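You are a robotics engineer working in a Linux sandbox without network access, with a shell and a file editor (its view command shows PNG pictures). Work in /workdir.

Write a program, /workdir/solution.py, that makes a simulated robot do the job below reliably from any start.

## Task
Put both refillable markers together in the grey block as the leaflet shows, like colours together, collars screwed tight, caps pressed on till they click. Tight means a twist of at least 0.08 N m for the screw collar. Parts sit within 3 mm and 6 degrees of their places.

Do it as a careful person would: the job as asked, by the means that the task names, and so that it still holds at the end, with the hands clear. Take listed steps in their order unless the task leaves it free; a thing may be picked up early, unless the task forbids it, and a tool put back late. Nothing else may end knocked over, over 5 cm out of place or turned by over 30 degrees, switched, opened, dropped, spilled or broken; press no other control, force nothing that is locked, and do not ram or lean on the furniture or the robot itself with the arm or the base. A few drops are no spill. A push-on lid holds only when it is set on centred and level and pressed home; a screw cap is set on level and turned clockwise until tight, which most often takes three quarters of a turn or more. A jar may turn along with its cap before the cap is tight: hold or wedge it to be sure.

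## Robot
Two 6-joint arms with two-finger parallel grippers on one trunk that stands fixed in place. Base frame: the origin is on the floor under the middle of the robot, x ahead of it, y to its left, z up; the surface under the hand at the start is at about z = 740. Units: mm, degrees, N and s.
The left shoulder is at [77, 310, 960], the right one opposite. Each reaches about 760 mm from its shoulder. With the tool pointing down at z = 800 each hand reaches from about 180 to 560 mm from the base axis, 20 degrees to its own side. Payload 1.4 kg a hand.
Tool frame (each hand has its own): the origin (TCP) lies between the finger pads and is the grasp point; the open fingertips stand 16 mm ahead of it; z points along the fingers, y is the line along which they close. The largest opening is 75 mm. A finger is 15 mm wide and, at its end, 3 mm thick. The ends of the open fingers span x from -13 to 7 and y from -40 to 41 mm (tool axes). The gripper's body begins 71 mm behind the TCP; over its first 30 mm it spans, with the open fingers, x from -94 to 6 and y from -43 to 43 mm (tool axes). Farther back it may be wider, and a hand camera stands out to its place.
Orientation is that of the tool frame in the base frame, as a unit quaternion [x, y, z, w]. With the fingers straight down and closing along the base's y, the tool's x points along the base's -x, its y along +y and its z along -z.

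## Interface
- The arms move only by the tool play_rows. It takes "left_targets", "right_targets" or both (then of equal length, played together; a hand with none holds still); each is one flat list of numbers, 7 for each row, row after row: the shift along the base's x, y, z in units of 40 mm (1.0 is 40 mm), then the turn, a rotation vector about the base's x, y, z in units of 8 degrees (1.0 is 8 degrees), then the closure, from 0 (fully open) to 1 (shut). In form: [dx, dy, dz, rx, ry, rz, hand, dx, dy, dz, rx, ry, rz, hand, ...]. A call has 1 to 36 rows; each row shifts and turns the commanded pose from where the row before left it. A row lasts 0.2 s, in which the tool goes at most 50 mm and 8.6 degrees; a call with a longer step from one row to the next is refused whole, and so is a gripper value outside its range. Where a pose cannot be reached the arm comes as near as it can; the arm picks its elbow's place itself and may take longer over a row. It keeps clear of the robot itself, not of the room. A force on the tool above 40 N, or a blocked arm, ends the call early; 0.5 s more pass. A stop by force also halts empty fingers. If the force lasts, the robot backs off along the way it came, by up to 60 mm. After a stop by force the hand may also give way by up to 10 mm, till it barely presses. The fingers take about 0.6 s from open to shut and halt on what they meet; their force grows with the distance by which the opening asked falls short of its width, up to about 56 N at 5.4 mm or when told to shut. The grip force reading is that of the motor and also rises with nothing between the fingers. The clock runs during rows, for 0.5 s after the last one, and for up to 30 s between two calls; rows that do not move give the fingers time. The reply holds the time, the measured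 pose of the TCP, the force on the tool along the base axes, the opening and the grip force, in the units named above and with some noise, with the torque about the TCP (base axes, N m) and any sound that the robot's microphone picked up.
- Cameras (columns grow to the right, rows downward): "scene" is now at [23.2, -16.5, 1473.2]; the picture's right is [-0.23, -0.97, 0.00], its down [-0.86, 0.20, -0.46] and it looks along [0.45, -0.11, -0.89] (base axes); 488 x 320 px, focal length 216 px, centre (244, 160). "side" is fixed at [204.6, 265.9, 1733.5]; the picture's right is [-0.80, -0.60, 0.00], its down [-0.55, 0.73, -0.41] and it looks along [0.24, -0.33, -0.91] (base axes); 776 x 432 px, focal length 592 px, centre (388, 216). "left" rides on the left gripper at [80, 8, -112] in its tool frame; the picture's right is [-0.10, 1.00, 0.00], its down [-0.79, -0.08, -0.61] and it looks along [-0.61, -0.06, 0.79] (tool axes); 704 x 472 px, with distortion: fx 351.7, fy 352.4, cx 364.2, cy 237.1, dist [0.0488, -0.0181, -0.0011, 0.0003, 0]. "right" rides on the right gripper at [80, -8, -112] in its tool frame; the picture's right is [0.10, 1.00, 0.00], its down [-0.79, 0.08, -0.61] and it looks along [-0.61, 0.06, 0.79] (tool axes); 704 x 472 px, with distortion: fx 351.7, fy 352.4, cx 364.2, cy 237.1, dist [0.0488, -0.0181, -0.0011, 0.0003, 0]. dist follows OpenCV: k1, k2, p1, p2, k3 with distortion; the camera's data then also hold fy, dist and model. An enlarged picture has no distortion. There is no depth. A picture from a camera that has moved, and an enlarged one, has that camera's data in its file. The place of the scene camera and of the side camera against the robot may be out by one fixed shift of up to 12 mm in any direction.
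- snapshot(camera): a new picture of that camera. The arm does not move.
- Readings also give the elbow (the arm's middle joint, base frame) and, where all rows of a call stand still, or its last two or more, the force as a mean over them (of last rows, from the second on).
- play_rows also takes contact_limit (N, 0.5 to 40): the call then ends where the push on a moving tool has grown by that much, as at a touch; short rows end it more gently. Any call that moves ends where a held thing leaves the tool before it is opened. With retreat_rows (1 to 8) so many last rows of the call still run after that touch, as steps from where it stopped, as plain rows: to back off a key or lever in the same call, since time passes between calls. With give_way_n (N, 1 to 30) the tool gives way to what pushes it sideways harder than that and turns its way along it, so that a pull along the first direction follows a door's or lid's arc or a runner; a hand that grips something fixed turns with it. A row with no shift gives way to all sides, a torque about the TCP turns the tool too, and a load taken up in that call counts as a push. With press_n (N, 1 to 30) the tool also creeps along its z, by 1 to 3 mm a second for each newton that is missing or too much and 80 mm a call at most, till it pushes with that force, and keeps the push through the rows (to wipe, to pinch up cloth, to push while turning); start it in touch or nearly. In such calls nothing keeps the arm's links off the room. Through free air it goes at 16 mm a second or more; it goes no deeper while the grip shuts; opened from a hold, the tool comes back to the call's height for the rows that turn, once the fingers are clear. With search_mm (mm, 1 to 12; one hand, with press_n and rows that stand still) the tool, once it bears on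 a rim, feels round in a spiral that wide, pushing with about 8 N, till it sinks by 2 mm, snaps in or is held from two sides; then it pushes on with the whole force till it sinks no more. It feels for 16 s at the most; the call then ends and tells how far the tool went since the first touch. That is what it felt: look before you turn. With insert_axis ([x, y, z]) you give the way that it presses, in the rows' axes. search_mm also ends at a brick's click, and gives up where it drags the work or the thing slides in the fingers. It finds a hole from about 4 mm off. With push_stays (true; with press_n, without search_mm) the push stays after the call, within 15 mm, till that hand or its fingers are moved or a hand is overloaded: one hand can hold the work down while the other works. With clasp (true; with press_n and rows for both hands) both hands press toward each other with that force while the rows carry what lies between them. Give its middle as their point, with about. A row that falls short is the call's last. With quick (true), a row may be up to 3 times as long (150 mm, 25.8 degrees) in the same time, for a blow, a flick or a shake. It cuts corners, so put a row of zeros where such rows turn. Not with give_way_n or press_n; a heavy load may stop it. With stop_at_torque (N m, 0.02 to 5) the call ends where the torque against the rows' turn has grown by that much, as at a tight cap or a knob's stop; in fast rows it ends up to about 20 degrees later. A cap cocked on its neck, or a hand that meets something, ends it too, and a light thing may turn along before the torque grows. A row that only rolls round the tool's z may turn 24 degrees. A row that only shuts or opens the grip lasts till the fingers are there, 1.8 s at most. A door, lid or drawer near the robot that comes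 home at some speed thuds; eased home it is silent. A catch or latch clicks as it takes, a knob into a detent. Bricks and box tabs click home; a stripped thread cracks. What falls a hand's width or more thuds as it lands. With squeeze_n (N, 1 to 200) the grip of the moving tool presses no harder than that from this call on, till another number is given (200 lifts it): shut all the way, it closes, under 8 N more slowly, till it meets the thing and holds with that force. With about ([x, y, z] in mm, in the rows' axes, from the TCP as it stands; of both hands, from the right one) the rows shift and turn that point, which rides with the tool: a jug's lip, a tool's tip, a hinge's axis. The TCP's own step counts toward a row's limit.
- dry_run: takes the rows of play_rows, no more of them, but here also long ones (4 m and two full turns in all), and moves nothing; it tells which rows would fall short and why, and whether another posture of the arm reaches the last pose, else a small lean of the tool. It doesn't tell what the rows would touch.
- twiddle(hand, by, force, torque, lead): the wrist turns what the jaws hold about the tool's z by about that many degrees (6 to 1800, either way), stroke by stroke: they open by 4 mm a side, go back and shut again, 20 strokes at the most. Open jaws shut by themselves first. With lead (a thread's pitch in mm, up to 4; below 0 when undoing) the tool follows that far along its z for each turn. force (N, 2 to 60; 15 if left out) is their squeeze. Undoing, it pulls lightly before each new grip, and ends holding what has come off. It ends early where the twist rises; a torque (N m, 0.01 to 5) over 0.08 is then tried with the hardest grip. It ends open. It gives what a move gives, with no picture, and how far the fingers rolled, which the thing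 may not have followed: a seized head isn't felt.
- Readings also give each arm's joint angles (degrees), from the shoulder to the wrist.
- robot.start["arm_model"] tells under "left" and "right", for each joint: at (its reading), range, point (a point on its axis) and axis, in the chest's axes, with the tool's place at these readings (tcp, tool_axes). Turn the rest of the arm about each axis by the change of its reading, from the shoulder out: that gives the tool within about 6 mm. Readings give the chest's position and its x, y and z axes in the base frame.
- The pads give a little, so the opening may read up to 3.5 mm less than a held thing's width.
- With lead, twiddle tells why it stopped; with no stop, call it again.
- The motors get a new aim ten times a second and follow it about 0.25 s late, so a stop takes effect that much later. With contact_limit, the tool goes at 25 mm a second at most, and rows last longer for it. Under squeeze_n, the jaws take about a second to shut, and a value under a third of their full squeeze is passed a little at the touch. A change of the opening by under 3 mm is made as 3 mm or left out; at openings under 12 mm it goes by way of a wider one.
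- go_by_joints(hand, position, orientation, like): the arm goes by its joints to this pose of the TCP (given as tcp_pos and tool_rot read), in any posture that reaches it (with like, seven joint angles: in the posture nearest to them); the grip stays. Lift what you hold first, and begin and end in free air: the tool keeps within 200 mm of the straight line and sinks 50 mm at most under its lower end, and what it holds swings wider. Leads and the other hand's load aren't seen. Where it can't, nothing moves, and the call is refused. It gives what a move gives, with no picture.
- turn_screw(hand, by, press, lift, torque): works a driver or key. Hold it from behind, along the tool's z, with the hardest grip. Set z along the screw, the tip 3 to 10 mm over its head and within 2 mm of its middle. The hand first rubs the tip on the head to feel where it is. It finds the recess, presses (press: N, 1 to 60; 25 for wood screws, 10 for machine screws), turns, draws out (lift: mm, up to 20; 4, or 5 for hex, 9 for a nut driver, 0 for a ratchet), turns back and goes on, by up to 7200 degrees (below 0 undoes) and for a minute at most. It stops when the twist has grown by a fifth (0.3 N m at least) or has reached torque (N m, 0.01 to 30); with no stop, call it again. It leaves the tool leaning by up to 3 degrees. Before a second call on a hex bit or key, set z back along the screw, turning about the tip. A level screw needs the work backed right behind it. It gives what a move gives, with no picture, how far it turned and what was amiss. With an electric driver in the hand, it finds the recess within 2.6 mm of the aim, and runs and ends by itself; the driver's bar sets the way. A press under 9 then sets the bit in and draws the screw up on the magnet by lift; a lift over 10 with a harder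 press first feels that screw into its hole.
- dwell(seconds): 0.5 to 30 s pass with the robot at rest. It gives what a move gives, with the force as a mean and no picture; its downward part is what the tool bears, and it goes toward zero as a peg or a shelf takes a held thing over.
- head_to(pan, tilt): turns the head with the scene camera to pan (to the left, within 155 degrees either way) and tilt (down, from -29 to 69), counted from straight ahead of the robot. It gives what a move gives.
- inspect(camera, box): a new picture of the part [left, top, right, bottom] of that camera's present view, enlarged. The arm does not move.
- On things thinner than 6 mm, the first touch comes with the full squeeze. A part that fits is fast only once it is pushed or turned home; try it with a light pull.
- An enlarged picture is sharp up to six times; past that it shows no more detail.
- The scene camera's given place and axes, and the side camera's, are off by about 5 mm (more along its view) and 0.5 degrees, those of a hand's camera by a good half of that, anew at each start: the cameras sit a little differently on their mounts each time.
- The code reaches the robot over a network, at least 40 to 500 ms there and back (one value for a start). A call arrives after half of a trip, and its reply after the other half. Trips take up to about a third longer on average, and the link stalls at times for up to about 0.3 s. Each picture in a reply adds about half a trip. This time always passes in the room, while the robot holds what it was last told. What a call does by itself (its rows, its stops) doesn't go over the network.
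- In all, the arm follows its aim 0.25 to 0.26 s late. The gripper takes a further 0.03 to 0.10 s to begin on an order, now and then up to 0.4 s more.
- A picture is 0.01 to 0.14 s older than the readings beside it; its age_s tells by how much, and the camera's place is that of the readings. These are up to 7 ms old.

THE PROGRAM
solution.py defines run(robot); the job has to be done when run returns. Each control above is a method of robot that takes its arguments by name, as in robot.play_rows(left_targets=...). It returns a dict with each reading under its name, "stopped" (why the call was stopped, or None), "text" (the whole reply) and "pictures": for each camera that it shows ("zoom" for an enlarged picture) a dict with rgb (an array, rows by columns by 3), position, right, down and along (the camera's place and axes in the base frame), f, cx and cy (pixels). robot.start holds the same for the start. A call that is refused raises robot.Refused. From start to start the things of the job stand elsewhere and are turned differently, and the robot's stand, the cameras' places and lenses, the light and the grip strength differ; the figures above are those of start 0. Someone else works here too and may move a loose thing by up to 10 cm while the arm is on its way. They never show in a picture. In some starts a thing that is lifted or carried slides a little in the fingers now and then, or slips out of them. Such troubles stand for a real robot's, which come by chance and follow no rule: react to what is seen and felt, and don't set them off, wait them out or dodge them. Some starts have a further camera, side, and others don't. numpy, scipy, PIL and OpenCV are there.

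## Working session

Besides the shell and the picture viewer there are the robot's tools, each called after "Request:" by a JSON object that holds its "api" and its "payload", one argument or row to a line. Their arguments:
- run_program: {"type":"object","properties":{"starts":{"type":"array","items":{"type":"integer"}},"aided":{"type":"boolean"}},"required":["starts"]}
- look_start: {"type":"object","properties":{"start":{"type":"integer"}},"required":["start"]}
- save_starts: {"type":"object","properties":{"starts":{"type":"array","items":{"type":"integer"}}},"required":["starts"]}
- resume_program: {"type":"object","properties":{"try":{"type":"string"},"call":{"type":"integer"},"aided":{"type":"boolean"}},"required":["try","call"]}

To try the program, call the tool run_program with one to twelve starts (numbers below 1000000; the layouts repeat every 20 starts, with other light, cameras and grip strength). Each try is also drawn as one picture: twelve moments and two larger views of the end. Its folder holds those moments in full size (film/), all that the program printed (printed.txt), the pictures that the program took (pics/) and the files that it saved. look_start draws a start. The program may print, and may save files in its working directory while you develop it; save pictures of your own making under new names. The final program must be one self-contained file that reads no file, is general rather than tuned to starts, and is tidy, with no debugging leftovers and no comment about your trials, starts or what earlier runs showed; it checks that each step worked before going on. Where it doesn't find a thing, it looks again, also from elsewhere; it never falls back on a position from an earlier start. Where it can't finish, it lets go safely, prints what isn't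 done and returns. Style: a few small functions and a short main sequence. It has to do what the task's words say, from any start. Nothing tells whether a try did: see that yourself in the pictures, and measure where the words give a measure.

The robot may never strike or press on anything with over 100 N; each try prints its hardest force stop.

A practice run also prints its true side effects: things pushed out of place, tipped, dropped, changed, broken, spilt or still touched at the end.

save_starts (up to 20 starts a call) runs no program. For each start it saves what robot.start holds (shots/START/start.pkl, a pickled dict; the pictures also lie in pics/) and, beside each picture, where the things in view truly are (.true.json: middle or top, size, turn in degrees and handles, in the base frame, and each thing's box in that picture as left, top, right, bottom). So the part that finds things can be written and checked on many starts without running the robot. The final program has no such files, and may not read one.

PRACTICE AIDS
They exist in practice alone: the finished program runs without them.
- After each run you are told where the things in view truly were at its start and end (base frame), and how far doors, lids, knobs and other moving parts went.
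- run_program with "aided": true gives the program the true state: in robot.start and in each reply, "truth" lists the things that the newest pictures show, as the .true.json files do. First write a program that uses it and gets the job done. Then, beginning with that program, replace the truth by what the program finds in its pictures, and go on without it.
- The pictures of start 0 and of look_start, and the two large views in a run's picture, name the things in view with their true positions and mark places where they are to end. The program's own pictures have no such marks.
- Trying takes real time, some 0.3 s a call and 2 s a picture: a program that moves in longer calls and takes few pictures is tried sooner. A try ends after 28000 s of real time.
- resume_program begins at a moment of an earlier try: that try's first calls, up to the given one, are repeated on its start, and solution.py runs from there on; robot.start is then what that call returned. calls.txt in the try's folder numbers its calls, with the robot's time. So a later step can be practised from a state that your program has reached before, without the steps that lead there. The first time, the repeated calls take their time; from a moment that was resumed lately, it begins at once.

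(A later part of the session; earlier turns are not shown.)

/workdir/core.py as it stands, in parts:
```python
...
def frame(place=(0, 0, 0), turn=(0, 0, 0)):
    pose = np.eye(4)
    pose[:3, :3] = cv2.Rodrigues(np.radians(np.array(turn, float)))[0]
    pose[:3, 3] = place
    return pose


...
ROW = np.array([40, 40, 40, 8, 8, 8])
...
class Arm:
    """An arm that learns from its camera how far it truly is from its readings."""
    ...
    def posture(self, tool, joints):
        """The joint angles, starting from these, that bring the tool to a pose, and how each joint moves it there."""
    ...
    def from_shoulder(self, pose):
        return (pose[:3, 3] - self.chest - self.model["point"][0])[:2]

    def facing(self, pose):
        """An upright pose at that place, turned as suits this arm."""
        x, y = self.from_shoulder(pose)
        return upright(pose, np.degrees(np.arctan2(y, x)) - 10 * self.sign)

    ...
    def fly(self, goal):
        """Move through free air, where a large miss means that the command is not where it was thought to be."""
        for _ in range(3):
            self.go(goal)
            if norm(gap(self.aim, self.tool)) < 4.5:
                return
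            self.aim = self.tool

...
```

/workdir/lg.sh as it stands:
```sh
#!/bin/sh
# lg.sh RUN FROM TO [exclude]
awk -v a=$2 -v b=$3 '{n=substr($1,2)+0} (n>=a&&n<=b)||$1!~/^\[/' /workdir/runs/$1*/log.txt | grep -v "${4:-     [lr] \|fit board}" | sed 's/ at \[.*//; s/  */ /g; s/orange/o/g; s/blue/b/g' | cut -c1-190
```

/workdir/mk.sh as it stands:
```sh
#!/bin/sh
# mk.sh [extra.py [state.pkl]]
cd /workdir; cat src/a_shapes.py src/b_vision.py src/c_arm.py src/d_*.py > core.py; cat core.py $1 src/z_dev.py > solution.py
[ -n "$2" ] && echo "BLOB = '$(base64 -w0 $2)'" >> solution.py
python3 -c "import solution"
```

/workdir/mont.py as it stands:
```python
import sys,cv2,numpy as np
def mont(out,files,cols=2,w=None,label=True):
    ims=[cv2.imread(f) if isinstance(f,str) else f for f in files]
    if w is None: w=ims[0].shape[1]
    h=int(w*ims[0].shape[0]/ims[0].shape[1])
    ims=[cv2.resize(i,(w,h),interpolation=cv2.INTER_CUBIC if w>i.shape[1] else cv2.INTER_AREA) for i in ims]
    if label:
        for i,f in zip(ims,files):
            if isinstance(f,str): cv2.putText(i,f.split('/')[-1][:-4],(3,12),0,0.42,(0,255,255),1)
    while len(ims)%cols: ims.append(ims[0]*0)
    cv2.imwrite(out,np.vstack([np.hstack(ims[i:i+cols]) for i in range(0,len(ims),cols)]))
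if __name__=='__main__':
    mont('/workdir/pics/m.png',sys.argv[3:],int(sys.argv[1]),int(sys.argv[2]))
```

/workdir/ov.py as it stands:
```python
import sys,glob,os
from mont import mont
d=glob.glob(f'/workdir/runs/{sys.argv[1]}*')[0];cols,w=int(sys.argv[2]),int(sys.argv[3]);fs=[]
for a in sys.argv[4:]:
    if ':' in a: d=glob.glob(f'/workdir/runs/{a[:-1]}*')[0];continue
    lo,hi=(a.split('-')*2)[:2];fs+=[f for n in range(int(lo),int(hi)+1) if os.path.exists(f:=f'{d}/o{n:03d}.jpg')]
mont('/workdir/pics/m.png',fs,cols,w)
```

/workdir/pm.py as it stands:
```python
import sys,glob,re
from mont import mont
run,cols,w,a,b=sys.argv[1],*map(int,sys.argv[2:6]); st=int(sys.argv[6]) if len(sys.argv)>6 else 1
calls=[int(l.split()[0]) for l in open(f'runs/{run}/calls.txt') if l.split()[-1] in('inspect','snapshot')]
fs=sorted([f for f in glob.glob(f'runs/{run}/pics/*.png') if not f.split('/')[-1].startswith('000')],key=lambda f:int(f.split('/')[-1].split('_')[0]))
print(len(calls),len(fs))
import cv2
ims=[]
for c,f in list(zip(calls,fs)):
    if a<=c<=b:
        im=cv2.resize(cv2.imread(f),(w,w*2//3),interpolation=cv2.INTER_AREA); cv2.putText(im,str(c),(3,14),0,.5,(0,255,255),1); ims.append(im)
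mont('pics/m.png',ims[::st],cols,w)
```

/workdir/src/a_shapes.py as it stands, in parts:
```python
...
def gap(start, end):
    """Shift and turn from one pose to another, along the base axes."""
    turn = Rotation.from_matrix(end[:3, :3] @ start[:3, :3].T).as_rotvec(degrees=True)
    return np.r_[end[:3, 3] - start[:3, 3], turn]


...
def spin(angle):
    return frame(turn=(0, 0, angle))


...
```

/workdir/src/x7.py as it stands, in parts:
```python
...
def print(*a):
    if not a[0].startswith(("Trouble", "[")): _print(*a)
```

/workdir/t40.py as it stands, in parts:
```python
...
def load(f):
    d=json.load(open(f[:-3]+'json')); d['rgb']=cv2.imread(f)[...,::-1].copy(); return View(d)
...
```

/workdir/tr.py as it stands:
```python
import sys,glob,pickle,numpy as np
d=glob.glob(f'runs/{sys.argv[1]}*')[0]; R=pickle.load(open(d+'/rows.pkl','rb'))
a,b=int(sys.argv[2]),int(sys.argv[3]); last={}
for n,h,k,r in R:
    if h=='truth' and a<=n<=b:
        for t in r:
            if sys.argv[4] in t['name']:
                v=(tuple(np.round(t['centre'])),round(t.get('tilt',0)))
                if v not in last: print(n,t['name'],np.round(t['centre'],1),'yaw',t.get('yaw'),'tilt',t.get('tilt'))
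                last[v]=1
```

```bash
cd /workdir; for s in 101 104 107 112 118 136; do echo "== $s"; grep -h -E "RESULT|DROP| ends |Trouble [^d]" runs/033_start$s/log.txt | grep -v "RESULT.* False True" | sed 's/Trouble the //' | cut -c1-90 | tr '\n' ';'; echo; done
```

```text
== 101
[54] DROP orange barrel False [579.82  88.51 906.35];[64] ends orange barrel 1.00;[82] orange barrel was not caught properly;[93] ends orange barrel 1.00;[109] orange barrel was not caught properly;[120] ends orange barrel 1.00;[136] orange barrel was not caught properly;[147] ends orange barrel 1.00;[163] orange barrel was not caught properly;[174] ends orange barrel 1.00;[190] orange barrel was not caught properly;[195] RESULT orange barrel True False 41 195;[275] DROP blue valve True [ 475.45 -133.18  874.4 ];[315] RESULT blue valve True True 261 315;[328] DROP blue ring False [ 539.83 -170.63  883.85];[367] RESULT blue ring True True 315 367;[379] DROP blue collar True [ 542.7  -137.43  838.31];[501] RESULT blue collar True True 367 501;[513] DROP blue nib True [ 473.46 -182.75  916.04];[551] RESULT blue nib True True 501 551;[563] DROP blue cap True [ 615.53 -210.78  861.21];[618] RESULT blue cap True True 551 618;
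== 104
[166] DROP blue ball False [ 505.75 -147.96  874.7 ];[186] blue ball is not where it was;[206] blue ball is not where it was;[226] blue ball is not where it was;[246] blue ball is not where it was;[266] blue ball is not where it was;[270] RESULT blue ball True False 151 270;[284] DROP orange valve True [473.68 127.35 893.98];[294] orange valve is not where it was;[304] orange valve is not where it was;[325] orange valve is not where it was;[346] orange valve is not where it was;[367] orange valve is not where it was;[371] RESULT orange valve True False 270 371;
== 107
[56] DROP orange barrel False [559.27  83.19 895.88];[102] RESULT orange barrel True True 41 102;[115] DROP blue barrel False [537.88 -36.15 907.04];[125] blue barrel is not in its seat;[168] RESULT blue barrel True True 102 168;[213] DROP blue ball True [ 463.4  -224.99  826.92];[250] RESULT blue ball True True 199 250;[301] DROP blue valve False [534.38 -38.53 895.68];[310] blue valve is not in its seat;[320] ends blue valve 1.00;[325] blue valve is not where it was;[335] ends blue valve 1.00;[340] blue valve is not where it was;[350] ends blue valve 1.00;[355] blue valve is not where it was;[365] ends blue valve 1.00;[370] blue valve is not where it was;[374] RESULT blue valve True False 284 374;[388] DROP orange ring True [530.1  213.84 874.34];[426] RESULT orange ring True True 374 426;[439] DROP orange collar False [534.68  86.84 883.36];[563] RESULT orange collar True True 426 563;[577] DROP orange nib True [464.81 188.16 822.65];[618] RESULT orange nib True True 563 618;[631] DROP orange cap False [554.25  91.11 931.22];[641] ends orange cap -1.00;[659] orange cap was not caught properly;[670] ends orange cap -1.00;[688] orange cap was not caught properly;[699] ends orange cap -1.00;[717] orange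 cap was not caught properly;[728] ends orange cap -1.00;[746] orange cap was not caught properly;[757] ends orange cap -1.00;[775] orange cap was not caught properly;[780] RESULT orange cap True False 618 780;
== 112
[53] DROP orange barrel True [622.33 136.46 900.73];[105] RESULT orange barrel True True 41 105;[254] DROP blue valve True [ 482.3  -130.48  844.95];[296] RESULT blue valve True True 242 296;[308] DROP orange ring True [546.25 209.27 859.97];[346] RESULT orange ring True True 296 346;[510] DROP blue collar True [ 550.49 -137.1   859.11];[520] ends blue collar 1.00;[574] fingers do not get to the blue collar;[602] fingers do not get to the blue collar;[727] RESULT blue collar True True 498 727;[744] DROP orange nib False [519.08 113.79 910.37];[754] ends orange nib 1.00;[764] left arm was stopped;[775] ends orange nib 1.00;[785] left arm was stopped;[796] ends orange nib 1.00;[804] left arm was stopped;[815] ends orange nib -1.00;[825] left arm was stopped;[836] ends orange nib 1.00;[844] left arm was stopped;[849] RESULT orange nib True False 727 849;[865] DROP blue nib False [531.56 -75.92 908.42];[903] RESULT blue nib True True 849 903;[915] DROP blue cap True [ 622.07 -209.14  854.78];[969] RESULT blue cap True True 903 969;
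== 118
[172] DROP blue ball True [ 484.05 -235.36  866.63];[207] RESULT blue ball True True 154 207;[222] DROP orange valve False [534.5   67.11 887.08];[260] RESULT orange valve True True 207 260;[309] DROP orange ring False [556.79  56.31 881.1 ];[324] left arm was stopped;[340] left arm was stopped;[355] left arm was stopped;[370] left arm was stopped;[386] left arm was stopped;[391] RESULT orange ring True False 294 391;[406] DROP blue ring False [ 555.28 -111.    881.19];[454] RESULT blue ring True True 391 454;[592] DROP blue nib True [ 488.5  -185.05  891.91];[602] ends blue nib 1.00;[654] fingers do not get to the blue nib;[665] ends blue nib 1.00;[670] blue nib is not where it was;[680] ends blue nib -1.00;[686] blue nib is not where it was;[696] ends blue nib -1.00;[701] blue nib is not where it was;[713] ends blue nib 1.00;[718] blue nib is not where it was;[722] RESULT blue nib True False 578 722;
== 136
[99] DROP blue barrel True [ 603.89 -145.29  905.06];[165] RESULT blue barrel True True 87 165;[212] DROP blue ball True [ 465.42 -240.51  849.89];[247] RESULT blue ball True True 198 247;[299] DROP blue valve True [ 465.04 -141.04  901.44];[311] ends blue valve 1.00;[316] blue valve is not where it was;[326] ends blue valve 1.00;[331] blue valve is not where it was;[341] blue valve is not where it was;[351] blue valve is not where it was;[361] blue valve is not where it was;[365] RESULT blue valve True False 283 365;[415] DROP orange collar True [535.54 125.59 836.07];[537] RESULT orange collar True True 403 537;[553] DROP orange nib True [467.9  169.43 890.71];[563] ends orange nib 1.00;[635] RESULT orange nib True True 537 635;[648] DROP orange cap False [584.74 148.61 933.62];[658] ends orange cap 1.00;[710] fingers do not get to the orange cap;[766] RESULT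 orange cap True True 635 766;
```

```bash
cd /workdir && python3 tr.py 033_start104 284 371 valve | head -12; python3 tr.py 033_start107 301 374 valve | head; python3 tr.py 033_start136 299 365 valve | head; python3 ov.py 033_start104 4 440 289 294 299 304 033_start107: 315 320 325 330 033_start136: 304 311 316 341
```

```text
284 paint valve [468. 128. 767.] yaw -91.0 tilt 16
284 paint valve [ 470. -130.  765.] yaw -90.0 tilt 0
301 paint valve [540.  44. 840.] yaw -96.0 tilt 0
301 paint valve [ 472. -123.  766.] yaw -127.0 tilt 62
299 paint valve [541.  45. 840.] yaw -95.0 tilt 0
299 paint valve [ 470. -123.  766.] yaw -96.0 tilt 60
```

View /workdir/pics/m.png

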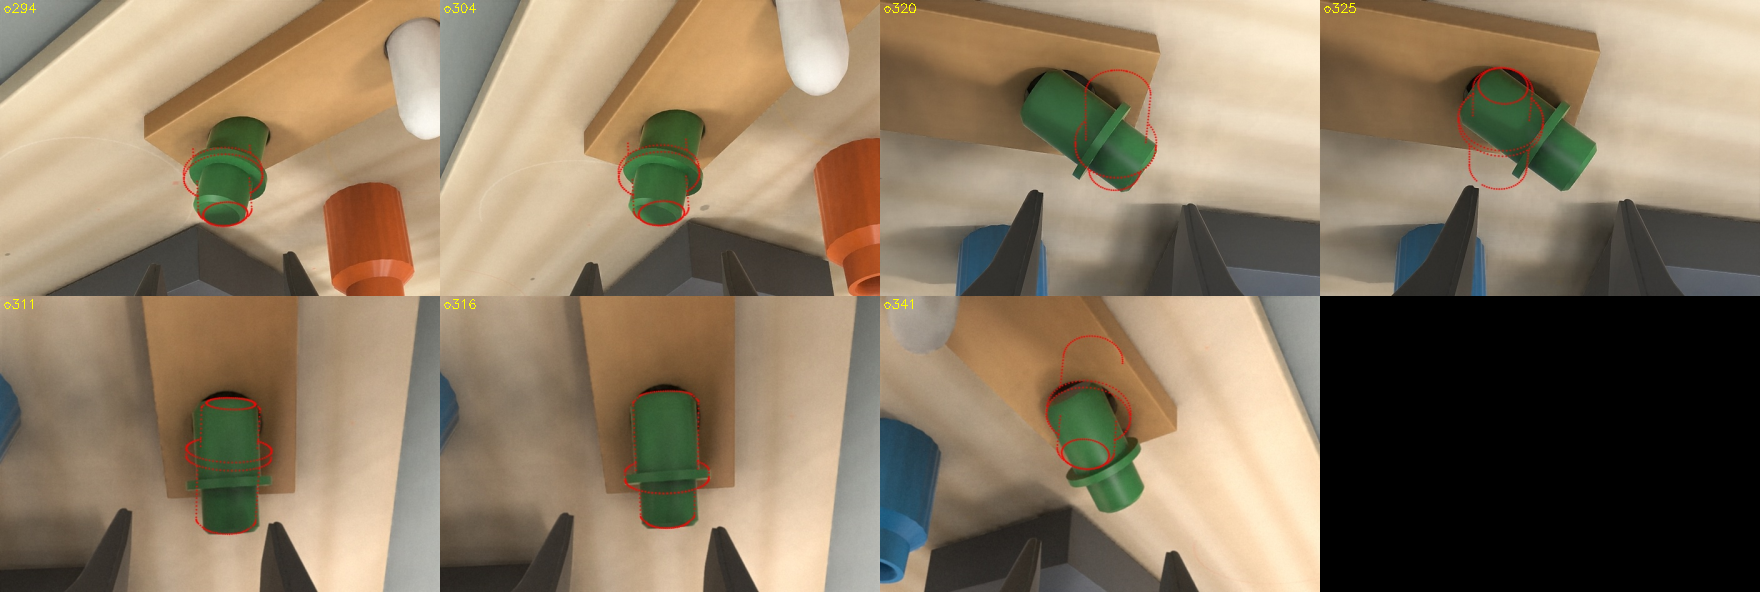

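```bash
cd /workdir && ./lg.sh 033_start118 630 656 'fit|far|learn' | cut -c1-170 | head -32; ./lg.sh 033_start118 314 325 'fit|far|learn' | cut -c1-200; python3 ov.py 033_start118 4 440 321 323 670 686 033_start112: 754 759 761 763 033_start107: 641 650 656 033_start101: 79
```

```text
[630] r 2 [-0.1 -2. 46.9 -0. -0.1 -0.2] t 872.80 F [0.2, 0.0, -3.7] M [0.04, -0.04, -0.01] op 9.30 11.50 ['stops so far: 5, the hardest at 51 N']
[631] r 16 [ -59.3 -101.6 -20.3 -61.4 68.9 -8.9] t 876.70 F [-3.4, -3.1, 1.2] M [0.05, -0.03, -0.03] op 9.30 11.80 ['stops so far: 5, the hardest at 51 N']
[632] fit board+ q 0.00 d [ 0. 0. 0. 0. 0. -0.]
[632] far board+ q 0.00 d [ 0. 0. 0. 0. 0. -0.]
[632] far board+ q 0.00 d [ 0. 0. 0. 0. 0. -0.]
[632] sight 0.00 [0. 0. 0. 0. 0. 0.]
[633] r 1 [ -0.2 -0. -17.1 -0. 0. 0. ] t 877.70 F [-2.6, -0.5, 1.8] M [-0.02, 0.03, 0.03] op 9.30 12.30 ['stops so far: 5, the hardest at 51 N']
[634] fit board+ q 0.00 d [ 0. 0. 0. 0. 0. -0.]
[634] far board+ q 0.00 d [ 0. 0. 0. 0. 0. -0.]
[634] far board+ q 0.00 d [ 0. 0. 0. 0. 0. -0.]
[634] sight 0.00 [ 0. 0. -0. 0. 0. 0.]
[635] r 7 [ -0.3 -0.1 -25. -0. 0. 0. ] t 880.00 F [-1.0, -1.2, 0.8] M [0.03, 0.02, 0.0] op 9.30 11.40 ['stops so far: 5, the hardest at 51 N']
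[636] r 2 [0. 0. 0. 0. 0. 0.] {'squeeze_n': 20} t 881.20 F [-1.6, -1.3, 1.5] M [0.01, -0.01, 0.0] op 28.20 0.10 ['stops so far: 5, the hardest at 51 N']
[637] r 2 [-0.5 -1. 37.3 0. 0.1 0. ] t 882.30 F [0.3, 1.7, -1.8] M [-0.01, -0.04, -0.03] op 28.20 0.00 ['stops so far: 5, the hardest at 51 N']
[638] r 13 [ -8.8 -10.5 18.8 46.1 -64.1 -0.2] t 885.50 F [0.8, 2.5, -0.4] M [0.0, 0.02, -0.05] op 28.20 0.00 ['stops so far: 5, the hardest at 51 N']
[639] fit board+ q 0.93 d [ 0.11 0.59 -0.31 -0.07 0.1 -0.01]
[639] sight 0.93 [-0.15 -0.71 -0.37 0.07 -0.1 0.01]
[639] learn 1.19 153
[640] r 8 [ 0. 0.6 -10.4 -0. 0.1 0.1] t 886.60 F [-0.5, 0.6, 1.4] M [-0.05, 0.01, -0.03] op 28.20 0.10 ['stops so far: 5, the hardest at 51 N']
[641] fit b_nib q 0.37 d [-0.26 -0.87 0.28 0. -0. -0. ]
[641] far b_nib q 0.95 d [-4. -1.25 1.52 -0.14 -0.09 0. ]
[641] pick b nib [ 7.15 3.04 -37.19]
[642] r 10 [ 2.2 5.2 -32. 0.5 -0.8 0.2] t 887.90 F [0.1, 0.1, 1.0] M [-0.02, 0.06, -0.01] op 28.20 0.10 ['stops so far: 5, the hardest at 51 N']
[643] fit b_nib q 0.96 d [-0.01 0.02 0. -0.09 -0.01 0. ]
[643] pick b nib [ 7.15 3.02 -37.19]
[644] r 10 [ 1.3 2.8 -16.9 0.5 -0.8 0.1] t 889.10 F [-1.1, -1.0, 1.6] M [0.01, 0.06, 0.0] op 28.20 0.10 ['stops so far: 5, the hardest at 51 N']
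[645] fit b_nib q 0.96 d [ 0.27 -0.24 -0.34 -0.05 -0. 0. ]
[645] pick b nib [ 6.91 6.4 -38.55]
[646] r 10 [ 0.1 3.9 -17.8 0.5 -0.8 0.2] t 890.70 F [0.3, -0.4, 1.4] M [-0.01, 0.04, 0.03] op 28.20 0.00 ['stops so far: 5, the hardest at 51 N']
[647] fit b_nib q 0.95 d [-0.02 -0.74 0.19 -0.04 -0.01 -0. ]
[647] pick b nib [ 6.6 9.33 -37.44]
[648] r 10 [ -0.9 5.2 -16.9 0.5 -0.7 0.2] t 892.10 F [-1.4, -0.5, -0.6] M [0.02, -0.06, 0.06] op 28.20 0.10 ['stops so far: 5, the hardest at 51 N']
[314] survey o cap 0.70 [622.9 205.93 757.38] 0.00
[314] survey o collar 0.82 [552.44 130.89 757.38] 0.00
[314] survey o ring 0.78 [553.95 91.89 757.38] 0.00
[314] TROUBLE moved o ring [ -2. 35. -24.] 0
[314] survey o nib 0.59 [486.41 177.36 757.38] 0.00
[315] l 1 [ 1. 0.8 -0.7 0.3 -0.3 0. ] t 374.40 F [1.8, 0.3, 0.3] M [0.01, -0.03, 0.0] op 36.60 0.00 
[316] l 14 [ 221.3 -233.5 -59.9 -0.9 0.1 -52.5] t 377.90 F [-5.8, 1.7, -0.3] M [-0.06, 0.0, 0.04] op 36.60 0.10 
[317] fit board+ q 0.98 d [ 0.85 0.21 0.48 0.04 -0.15 0.1 ]
[317] sight 0.98 [-0.35 -0.12 -0.53 -0.04 0.15 -0.1 ]
[317] learn 0.78 192
[318] l 12 [ -0. 0.2 -97.4 0.1 -0.1 0.2] t 381.20 F [-2.3, 0.6, -0.4] M [-0.03, -0.01, -0.03] op 36.60 0.10 
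[319] fit o_ring q 0.77 d [ 1.13 -0.31 0.93 -0.01 -0.03 0. ]
[319] far o_ring q 0.78 d [ 1.16 -0.32 0.93 -0.07 -0.25 0. ]
[319] pick o ring [ 2.7 1.41 -22.26]
[320] l 9 [ 2.1 -0.7 -21.9 0. 0.2 0.1] t 384.00 F [-6.0, 9.4, 25.1] M [-0.32, 0.28, -0.24] op 36.60 0.10 
[321] fit o_ring q 0.04 d [-0.35 -0.08 -0.08 -0. -0. -0. ]
[321] far o_ring q 0.69 d [-2.26 -1.66 -4.03 0.17 -0.02 0. ]
[321] pick o ring [ 1.8 -3.5 -19.5]
[322] l 9 [ -1.9 -2.5 -11. 0.4 -0.1 -0.1] t 386.80 F [-10.3, 13.8, 34.2] M [-0.4, 0.47, -0.32] op 36.60 0.00 
[323] fit o_ring q 0.14 d [ 0.71 -0.24 0.54 0.01 0.01 0. ]
[323] far o_ring q 0.67 d [-2.66 -0.79 -6.74 0.26 0.44 0. ]
[323] pick o ring [ 1.99 -4.34 -19.44]
[324] l 9 [ -2.5 -2.3 -12.5 0.1 -0.2 -0.2] t 388.20 F [-1.4, 4.4, 12.2] M [-0.12, 0.19, -0.08] op 36.60 0.00 stopped in row 3 (left hand): the force on the tool passed its limit at 51 N (the
[324] Trouble the left arm was stopped
[324] saved
[325] l 3 [0. 0. 0. 0. 0. 0.] t 389.50 F [-2.5, 2.9, 12.0] M [-0.06, 0.17, -0.05] op 36.60 0.00 ['stops so far: 1, the hardest at 51 N']
```

View /workdir/pics/m.png

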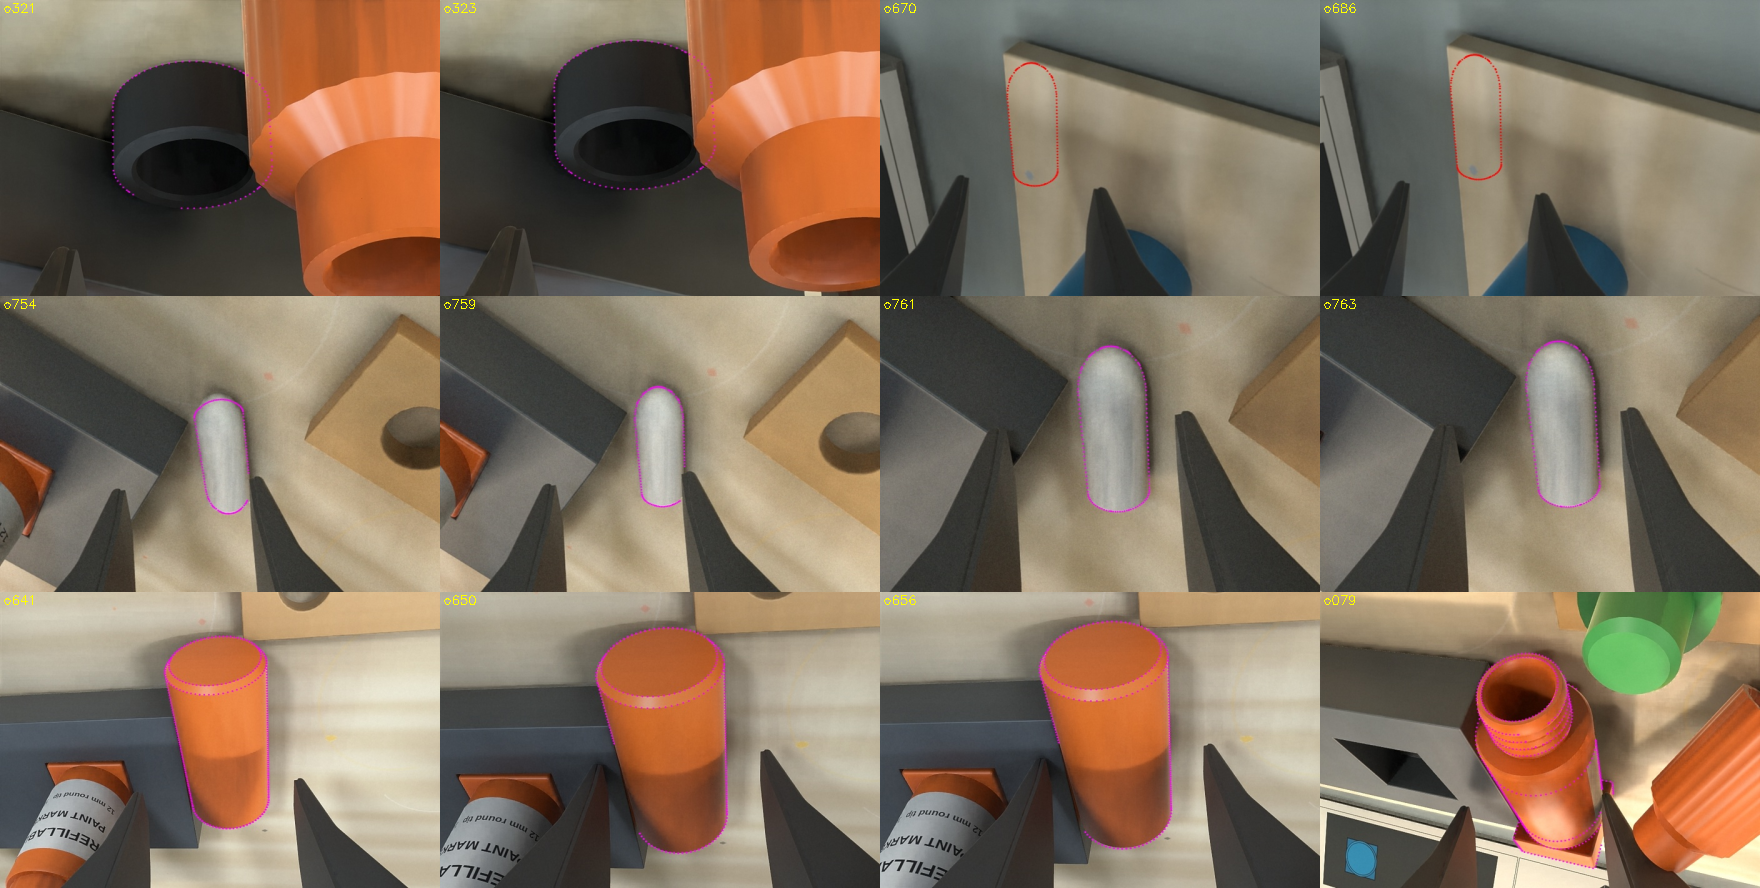

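```bash
cd /workdir && ./lg.sh 033_start107 644 660 'fit|far|learn' | cut -c1-130 | head -30;  ./lg.sh 033_start101 76 83 'fit|far|learn' | cut -c1-130; ./lg.sh 033_start118 655 662 'fit|far|learn' | cut -c1-130 | grep survey; python3 - <<'EOF'
import pickle,numpy as np
np.set_printoptions(suppress=True,precision=1,linewidth=200)
R=pickle.load(open('/workdir/runs/033_start118/rows.pkl','rb'))
m=R[0][3]['arm_model']['right']
for k,v in m.items(): print(k,np.array(v).round(1).tolist())
for n,h,k,r in R:
    if h=='right' and n in (631,635,638,640,642,644): print(n,r['right_joint angles'],r['right_tcp_pos'],r['right_elbow'])
print([r['text'] for n,h,k,r in R if n==642 and h=='right'][0][-300:])
EOF
```

```text
[644] fit board+ q 0.96 d [ 2.98 0.87 0.65 0.06 -0.06 0.1 ]
[644] sight 0.96 [-2.63 -0.66 -0.72 -0.06 0.06 -0.1 ]
[644] learn 2.68 190
[645] l 12 [ 0.9 0.5 -98.7 0.1 -0.2 0.1] t 966.70 F [-7.5, 2.8, 0.4] M [-0.03, -0.02, 0.01] op 49.50 0.10 
[646] fit o_cap q 0.94 d [ 0.63 0.34 1.65 0.09 -0.21 -0. ]
[646] pick o cap [ 15.41 5.22 -43.38]
[647] l 11 [ -1.8 -0.2 -45.2 0. 0.2 -0.1] t 970.10 F [2.8, 1.1, 9.7] M [-0.17, 0.12, -0.02] op 49.20 0.10 
[648] fit o_cap q 0.95 d [ 1.67 1.43 0.86 0.13 -0.22 -0. ]
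[648] pick o cap [ 2.48 -2.49 -8.88]
[649] l 8 [-1. -2.2 -4.9 -0. 0.2 -0.1] t 972.80 F [0.7, 4.2, 15.7] M [-0.27, 0.1, -0.07] op 49.20 0.00 
[650] fit o_cap q 0.96 d [ 1.43 0.7 0.23 0.03 -0.15 -0. ]
[650] pick o cap [ 2.38 -2.44 -8.98]
[651] l 8 [-0.6 -1.9 -4.8 -0.1 0.3 0. ] t 975.50 F [0.6, 5.2, 21.1] M [-0.37, 0.2, -0.03] op 49.00 0.20 
[652] fit o_cap q 0.97 d [ 1.01 0.63 0.47 -0.01 -0.1 0. ]
[652] pick o cap [ 2.4 -2.31 -8.93]
[653] l 8 [-0.8 -1.8 -4.6 -0. 0.2 0.1] t 978.20 F [-1.3, 7.9, 25.9] M [-0.44, 0.14, -0.06] op 49.00 0.10 
[654] fit o_cap q 0.95 d [ 1.13 0.36 0.39 -0.04 -0.09 0. ]
[654] pick o cap [ 2.43 -2.31 -8.96]
[655] l 8 [-0.8 -1.7 -4.6 -0.1 0.1 0.2] t 980.90 F [-2.1, 9.4, 29.1] M [-0.54, 0.19, -0.08] op 49.00 0.00 
[656] fit o_cap q 0.89 d [ 2.14 -0. 1.13 0.1 -0.07 -0. ]
[656] pick o cap [ 2.2 -2.32 -8.68]
[657] l 8 [-1.1 -1.5 -5. -0.2 -0. 0.1] t 983.60 F [0.7, 9.6, 30.6] M [-0.56, 0.27, -0.1] op 48.80 0.00 
[658] fit o_cap q 0.31 d [ 0.86 -0.66 0.87 0.32 0.08 0. ]
[658] far o_cap q 0.95 d [ 5.3 -0.8 1.98 -0.23 -0.76 0. ]
[658] pick o cap [ 2.37 -2.28 -9.15]
[659] l 2 [0. 0. 0. 0. 0. 0.] {'squeeze_n': 20} t 990.10 F [-2.0, 7.2, 29.3] M [-0.4, 0.2, -0.1] op 37.50 16.60 
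[659] grip o cap 37.5 16.6
[659] Trouble the o cap was not caught properly
[659] saved
[660] l 3 [0. 0. 0. 0. 0. 0.] t 991.50 F [-1.3, 8.2, 30.3] M [-0.35, 0.23, -0.1] op 37.50 16.40 
[76] l 10 [-10.4 1.1 -7. 0.9 2.3 -1.3] t 104.80 F [4.3, -2.7, 12.5] M [0.58, 0.3, -0.2] op 47.20 0.10 
[77] fit o_barrel q 0.43 d [0.71 0. 0.27 0.68 0.1 0. ]
[77] far o_barrel q 0.79 d [ 2.18 1.18 2.06 1.6 -0.44 -0. ]
[77] pick o barrel [-21.73 8.51 -10.95]
[78] l 10 [-10.4 2.1 -7.3 0.7 2.7 -1.5] t 108.40 F [6.4, -3.8, 14.9] M [0.62, 0.25, -0.23] op 47.20 0.00 
[79] fit o_barrel q 0.31 d [-0.77 0.74 -0.08 -0.8 -0.03 0. ]
[79] far o_barrel q 0.83 d [ 1.08 2.31 -0.41 -4.19 -0.6 -0. ]
[79] pick o barrel [-21.13 6.13 -8.96]
[80] l 10 [-9.5 0.2 -5.4 0.3 2.9 4.3] t 111.80 F [9.3, -4.0, 16.4] M [0.68, 0.41, -0.33] op 47.20 0.10 
[81] fit o_barrel q 0.35 d [-0.17 2.19 0.36 1.04 0.02 0. ]
[81] far o_barrel q 0.80 d [-0.04 2.8 1.71 0.33 -0.04 -0. ]
[81] pick o barrel [-15.76 5.74 -4.35]
[82] l 2 [0. 0. 0. 0. 0. 0.] {'squeeze_n': 20} t 118.40 F [5.2, 2.0, 19.2] M [-0.52, -0.06, -0.02] op 38.80 16.60 
[82] grip o barrel 38.8 16.6
[82] Trouble the o barrel was not caught properly
[82] saved
[83] l 3 [0. 0. 0. 0. 0. 0.] t 119.70 F [4.3, 2.5, 18.9] M [-0.45, -0.1, -0.02] op 38.80 16.80 
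[660] survey b cap 0.88 [ 626.1 -215.07 757.38] 0.00
[660] survey b nib 0.52 [ 642.48 -240.82 763.38] 90.00
at [-36.5, 4.1, 0.0, 102.1, 73.6, 90.4, -36.5]
range [[-148.0, 173.0], [-88.0, 118.0], [0.0, 0.0], [2.0, 175.0], [-88.0, 88.0], [2.0, 178.0], [-118.0, 118.0]]
point [[60.0, -300.0, -40.9], [76.1, -311.9, 0.0], [76.1, -311.9, 0.0], [91.1, -323.0, 263.3], [293.7, -473.0, 252.9], [325.6, -496.7, 179.0], [293.8, -473.5, 143.6]]
axis [[0.0, 0.0, 1.0], [0.6, 0.8, 0.0], [0.0, 0.0, 0.0], [0.6, 0.8, 0.0], [0.6, 0.8, 0.0], [-0.8, 0.6, -0.0], [-0.0, -0.0, -1.0]]Traceback (most recent call last):
  File "<stdin>", line 5, in <module>
numpy._core._exceptions._UFuncOutputCastingError: Cannot cast ufunc 'multiply' output from dtype('float64') to dtype('bool') with casting rule 'same_kind'
```

```bash
cd /workdir && python3 - <<'EOF'
import pickle,numpy as np
R=pickle.load(open('/workdir/runs/033_start118/rows.pkl','rb'))
m=R[0][3]['arm_model']['right']
print({k:v for k,v in m.items() if k not in('at','range','point','axis')})
for n,h,k,r in R:
    if h=='right' and n in (631,635,638,640,642,644): print(n,r['right_joint angles'],r['right_tcp_pos'],r['right_elbow'])
r=[r for n,h,k,r in R if n==642 and h=='right'][0]; print([k for k in r if not k.startswith(('left','right'))]); print(r['text'][-200:])
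for s in (101,104,107,112,118,136): print(pickle.load(open(f'/workdir/runs/033_start{s}/rows.pkl','rb'))[0][3]['chest position'])
EOF
grep -n "dry_run" *.py src/*.py | head -5; python3 pm.py 033_start118 3 520 660 661;
```

```text
{'slides': [False, False, False, False, False, False, False], 'tcp': [249.7, -474.5, 12.6], 'tool_axes': [[-1.0, 0.0012, 0.0011], [0.0012, 1.0, -0.0082], [-0.0011, -0.0082, -1.0]]}
631 [32.3, 59.4, 0.0, 79.7, 84.3, 90.6, -3.3] [278.8, -166.6, 804.3] [269.0, -167.9, 1094.1]
635 [32.3, 65.2, 0.0, 78.8, 79.7, 90.7, -3.2] [277.7, -168.1, 764.6] [280.0, -161.0, 1071.0]
638 [26.8, -12.2, 0.0, 159.3, 0.3, 83.5, -7.9] [268.7, -180.4, 819.3] [28.0, -315.9, 1217.9]
640 [26.8, -12.1, 0.0, 159.3, 0.0, 83.6, -7.9] [269.6, -180.4, 819.3] [28.9, -315.9, 1218.2]
642 [26.8, -12.1, 0.0, 159.3, 0.0, 83.6, -7.9] [269.6, -180.4, 819.3] [28.9, -315.9, 1218.2]
644 [25.9, -12.2, 0.0, 158.9, 0.6, 83.2, -8.6] [271.6, -182.8, 820.5] [28.2, -316.0, 1218.1]
['stopped', 'text', 'time', 'chest position', 'chest axes', 'head pan, tilt', 'stops so far', 'truth']
 about the tool's z of: [0.0, -80.0]
chest position: [-0.0, 0.1, 960.0]
chest axes: [[1.0, 0.0, 0.0], [0.0, 1.0, 0.0], [0.0, 0.0, 1.0]]
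head pan, tilt: [0.1, 55.0]
stops so far: 5, the hardest at 51 N
[-0.1, -0.1, 960.0]
[0.0, 0.1, 960.0]
[-0.0, 0.0, 960.1]
[0.1, -0.1, 959.9]
[-0.2, 0.0, 960.1]
[0.0, 0.1, 960.1]
277 277
```

View /workdir/runs/033_start118/film.png

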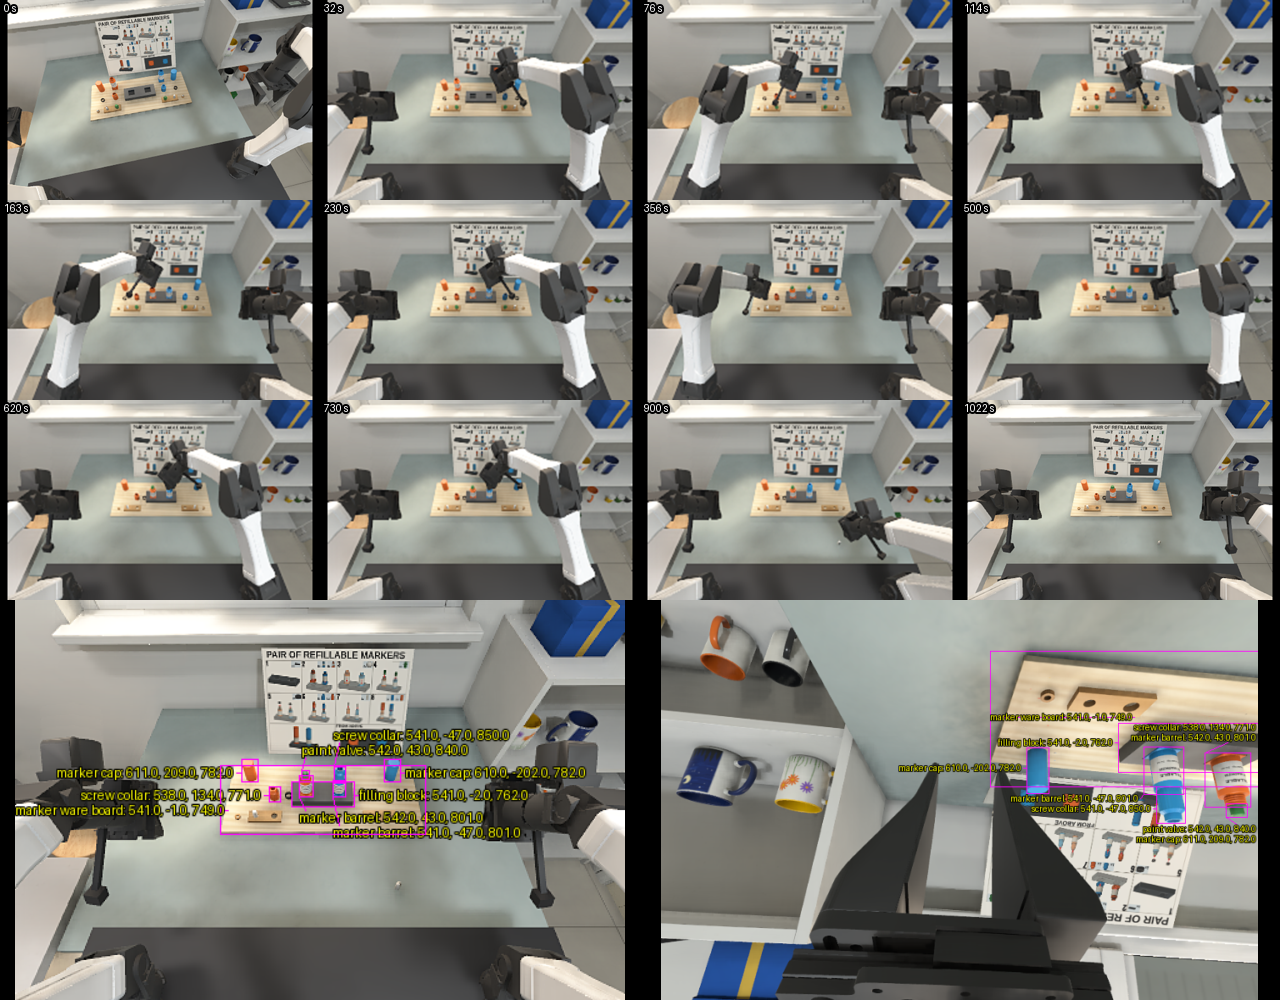

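```bash
cd /workdir && python3 - <<'EOF'
import pickle,numpy as np
R=pickle.load(open('/workdir/runs/033_start118/rows.pkl','rb'))
r=[r for n,h,k,r in R if n==642 and h=='right'][0]; print(r['text'])
from core import *
import core
core.log=lambda *a:None
class Rb: start=R[0][3]
arm=Arm(Rb,'right')
for x,y in ((275,-180),(285,-170),(300,-160),(290,-120),(320,-260),(340,-300),(350,-60)):
    out=[]
    for lean,z in ((-45,762),(-45,805),(-38,755),(-38,805),(0,755),(32,755),(32,830),(45,755)):
        tool=arm.facing(frame((x,y,z)))@frame(turn=(0,180-lean,0))
        j,_=arm.posture(tool,np.array([20,35,0,85,30,90,0.])); out.append(f'{lean}/{z}: {j[1]:.0f},{j[3]:.0f},{j[4]:.0f}')
    print(x,y,round(norm(arm.from_shoulder(tool))),' | '.join(out))
EOF
```

```text
time: 887.9
left_tcp_pos: [314.6, 331.3, 949.8]
left_tool_rot: [-0.013, 0.962, -0.012, 0.272]
left_wrist_force: [-0.7, -0.3, -0.9]
left_moment: [0.01, -0.02, 0.01]
left_opening: 36.6
left_grasp_force: 0.0
left_joint angles: [-9.8, -22.6, 0.0, 132.3, 39.2, 84.0, -6.6]
left_elbow: [-19.9, 286.1, 1204.1]
right_tcp_pos: [269.6, -180.4, 819.3]
right_tool_rot: [-0.301, 0.91, 0.099, 0.269]
right_wrist_force: [0.1, 0.1, 1.0]
right_moment: [-0.02, 0.06, -0.01]
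right_opening: 28.2
right_grasp_force: 0.1
right_joint angles: [26.8, -12.1, 0.0, 159.3, 0.0, 83.6, -7.9]
right_elbow: [28.9, -315.9, 1218.2]
right hand out of reach, approached as far as the arm can: row 1 (row 1: the arm would meet the robot's body; short by 6.0 mm and 0.0 degrees)
right joints allow a turn about the tool's z of: [0.0, -80.0]
chest position: [-0.0, 0.1, 960.0]
chest axes: [[1.0, 0.0, 0.0], [0.0, 1.0, 0.0], [0.0, 0.0, 1.0]]
head pan, tilt: [0.1, 55.0]
stops so far: 5, the hardest at 51 N
275 -180 246 -45/762: 65,81,79 | -45/805: 59,82,84 | -38/755: 60,89,70 | -38/805: 52,90,76 | 0/755: 26,130,23 | 32/755: 11,162,-25 | 32/830: -12,156,5 | 45/755: 19,174,-57
285 -170 260 -45/762: 68,75,82 | -45/805: 61,77,87 | -38/755: 62,84,72 | -38/805: 55,84,79 | 0/755: 28,127,25 | 32/755: 13,159,-24 | 32/830: -9,153,4 | 45/755: 20,171,-54
300 -160 278 -45/762: 71,67,86 | -45/805: 65,69,91 | -38/755: 65,76,76 | -38/805: 58,77,82 | 0/755: 31,122,27 | 32/755: 15,155,-22 | 32/830: -4,149,4 | 45/755: 20,167,-51
290 -120 292 -45/762: 75,60,90 | -45/805: 69,62,95 | -38/755: 68,70,80 | -38/805: 61,71,86 | 0/755: 33,118,29 | 32/755: 17,152,-21 | 32/830: -1,146,4 | 45/755: 21,163,-49
320 -260 263 -45/762: 68,74,83 | -45/805: 62,76,87 | -38/755: 62,82,73 | -38/805: 55,83,79 | 0/755: 29,126,25 | 32/755: 13,159,-23 | 32/830: -8,152,4 | 45/755: 20,170,-54
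340 -300 280 -45/762: 72,66,87 | -45/805: 66,68,91 | -38/755: 65,75,77 | -38/805: 59,76,83 | 0/755: 31,121,27 | 32/755: 16,155,-22 | 32/830: -4,149,4 | 45/755: 21,166,-51
350 -60 377 -45/762: 99,1,115 | -45/805: 94,2,119 | -38/755: 97,5,111 | -38/805: 92,5,116 | 0/755: 47,92,41 | 32/755: 29,131,-11 | 32/830: 15,127,6 | 45/755: 29,143,-36
```

```bash
cd /workdir && cat > src/x8.py <<'EOF'


def run(robot):
    import time
    arm = Arm(robot, "right")
    arm.fly(frame((400, -200, 900)))
    for x, y, z, lean, turn in ((322, -275, 745, 32, 0), (322, -275, 745, 45, 0), (322, -275, 750, -45, 0), (322, -275, 800, -45, 0), (275, -180, 745, 32, 0), (610, -135, 760, 0, 0), (610, -135, 760, 15, 0),(610, -135, 760, 30, 0), (540, -95, 760, 15, 100), (540, -95, 760, 15, -140), (715, -117, 745, 45, 0)):
        tool = arm.facing(frame((x, y, z + 10))) @ frame(turn=(0, 180 - lean, 0)) @ spin(turn)
        r = robot._r.dry_run(right_targets=[float(v) for v in (*gap(arm.aim, tool) / ROW, 0)])
        print((x, y, z, lean, turn), {k: v for k, v in r.items() if k != 'pictures'})
EOF
./mk.sh src/x8.py; for n in cap collar barrel ring valve ball nib; do echo -n "$n: "; cat runs/028*/log.txt runs/031*/log.txt runs/033*/log.txt | grep "survey.* $n " | grep " 0.00$" | awk '{print $5}' | sort -n | awk '{a[NR]=$1} END{for(i=0;i<=10;i++) printf "%s ", a[1+int((NR-1)*(i*i)/100)]; print NR}'; done
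```

```text
cap: 0.63 0.66 0.71 0.78 0.79 0.80 0.80 0.82 0.83 0.86 0.91 248
collar: 0.66 0.66 0.77 0.78 0.79 0.80 0.80 0.81 0.82 0.83 0.84 188
barrel: 0.57 0.57 0.58 0.58 0.59 0.60 0.61 0.61 0.62 0.63 0.67 56
ring: 0.74 0.76 0.92 0.94 0.94 0.95 0.95 0.96 0.96 0.97 0.98 166
valve: 0.00 0.00 0.00 0.00 0.00 0.54 0.58 0.60 0.61 0.67 0.71 159
ball: 0.00 0.00 0.00 0.00 0.00 0.07 0.35 0.49 0.53 0.59 0.72 144
nib: 0.44 0.46 0.47 0.53 0.56 0.58 0.59 0.60 0.61 0.65 0.69 216
```

Request:
{"api": "run_program", "payload": {
  "starts": [101],
  "aided": true
}}

```text
start 101: the program ran to its end; ended at 5 s after 12 calls; force stops 0; side effects: none; picture: runs/034_start101/film.png
truly, at the start (base frame, mm): marker barrel middle [610.0, 135.0, 792.0], turned -90.0 degrees; mixing ball middle [470.0, 230.0, 760.0], turned -90.0 degrees; paint valve middle [470.0, 130.0, 765.0], turned -90.0 degrees; foam ring middle [535.0, 205.0, 755.0], turned -90.0 degrees; felt nib middle [470.0, 180.0, 767.0], turned -90.0 degrees; marker barrel middle [610.0, -135.0, 792.0], turned -90.0 degrees; mixing ball middle [470.0, -230.0, 760.0], turned -90.0 degrees; paint valve middle [470.0, -130.0, 765.0], turned -90.0 degrees; foam ring middle [535.0, -205.0, 755.0], turned -90.0 degrees; felt nib middle [470.0, -180.0, 767.0], turned -90.0 degrees; screw collar middle [537.0, 135.0, 771.0], turned -90.0 degrees; marker cap middle [610.0, 210.0, 782.0], turned -90.0 degrees; screw collar middle [537.0, -135.0, 771.0], turned -90.0 degrees; marker cap middle [610.0, -210.0, 782.0], turned -90.0 degrees; filling block middle [540.0, 0.0, 762.0], turned -90.0 degrees; marker ware board middle [540.0, 0.0, 749.0], turned -90.0 degrees
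truly, at the end (base frame, mm): marker barrel middle [610.0, 135.0, 792.0], turned -90.0 degrees; mixing ball middle [470.0, 230.0, 760.0], turned -90.0 degrees; paint valve middle [470.0, 130.0, 765.0], turned -90.0 degrees; foam ring middle [535.0, 205.0, 755.0], turned -90.0 degrees; felt nib middle [470.0, 180.0, 767.0], turned -90.0 degrees; marker barrel middle [610.0, -135.0, 792.0], turned -90.0 degrees; mixing ball middle [470.0, -230.0, 760.0], turned -90.0 degrees; paint valve middle [470.0, -130.0, 765.0], turned -90.0 degrees; foam ring middle [535.0, -205.0, 755.0], turned -90.0 degrees; felt nib middle [470.0, -180.0, 767.0], turned -90.0 degrees; screw collar middle [537.0, 135.0, 771.0], turned -90.0 degrees; marker cap middle [610.0, 210.0, 782.0], turned -90.0 degrees; screw collar middle [537.0, -135.0, 771.0], turned -90.0 degrees; marker cap middle [610.0, -210.0, 782.0], turned -90.0 degrees; filling block middle [540.0, 0.0, 762.0], turned -90.0 degrees; marker ware board middle [540.0, 0.0, 749.0], turned -90.0 degrees
and would fall short': 'row 1 (row 1: the arm is stretched; short by 9.0 mm and 1.0 degrees; no clear posture reaches the last pose from here; it does with the tool turned by [13.0, -27.0, 0.0] degrees about the base axes)', 'truth': [{'name': 'marker barrel', 'centre': [610.0, 135.0, 792.0], 'size': [32.0, 32.0, 84.0], 'yaw': -90.0, 'tilt': 0, 'foot_top_z': [750.0, 834.0]}, {'name': 'mixing ball', 'centre': [470.0, 230.0, 760.0], 'size': [12.0, 12.0, 12.0], 'yaw': -90.0, 'tilt': 0, 'foot_top_z': [754.0, 766.0]}, {'name': 'paint valve', 'centre': [470.0, 130.0, 765.0], 'size': [21.0, 21.0, 31.0], 'yaw': -90.0, 'tilt': 0, 'foot_top_z': [750.0, 781.0]}, {'name': 'foam ring', 'centre': [535.0, 205.0, 755.0], 'size': [21.0, 21.0, 10.0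], 'yaw': -90.0, 'tilt': 0, 'foot_top_z': [750.0, 760.0]}, {'name': 'felt nib', 'centre': [470.0, 180.0, 767.0], 'size': [12.0, 12.0, 33.0], 'yaw': -90.0, 'tilt': 0, 'foot_top_z': [750.0, 783.0]}, {'name': 'marker barrel', 'centre': [610.0, -135.0, 792.0], 'size': [32.0, 32.0, 84.0], 'yaw': -90.0, 'tilt': 0, 'foot_top_z': [750.0, 834.0]}, {'name': 'mixing ball', 'centre': [470.0, -230.0, 760.0], 'size': [12.0, 12.0, 12.0], 'yaw': -90.0, 'tilt': 0, 'foot_top_z': [754.0, 766.0]}, {'name': 'paint valve', 'centre': [470.0, -130.0, 765.0], 'size': [21.0, 21.0, 31.0], 'yaw': -90.0, 'tilt': 0, 'foot_top_z': [750.0, 781.0]}, {'name': 'foam ring', 'centre': [535.0, -205.0, 755.0], 'size': [21.0, 21.0, 10.0], 'yaw': -90.0, 'tilt': 0, 'foot_top_z': [750.0, 760.0]}, {'name': 'felt nib', 'centre': [470.0, -180.0, 767.0], 'size': [12.0, 12.0, 33.0], 'yaw': -90.0, 'tilt': 0, 'foot_top_z': [750.0, 783.0]}, {'name': 'screw collar', 'centre': [537.0, 135.0, 771.0], 'size': [28.0, 28.0, 42.0], 'yaw': -90.0, 'tilt': 0, 'foot_top_z': [750.0, 792.0]}, {'name': 'marker cap', 'centre': [610.0, 210.0, 782.0], 'size': [34.0, 34.0, 65.0], 'yaw': -90.0, 'tilt': 0, 'foot_top_z': [750.0, 815.0]}, {'name': 'screw collar', 'centre': [537.0, -135.0, 771.0], 'size': [28.0, 28.0, 42.0], 'yaw': -90.0, 'tilt': 0, 'foot_top_z': [750.0, 792.0]}, {'name': 'marker cap', 'centre': [610.0, -210.0, 782.0], 'size': [34.0, 34.0, 65.0], 'yaw': -90.0, 'tilt': 0, 'foot_top_z': [750.0, 815.0]}, {'name': 'filling block', 'centre': [540.0, 0.0, 762.0], 'size': [170.0, 70.0, 24.0], 'yaw': -90.0, 'tilt': 0, 'foot_top_z': [750.0, 774.0]}, {'name': 'marker ware board', 'centre': [540.0, 0.0, 749.0], 'size': [540.0, 230.0, 18.0], 'yaw': -90.0, 'tilt': 0, 'foot_top_z': [740.0, 758.0]}]}
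```

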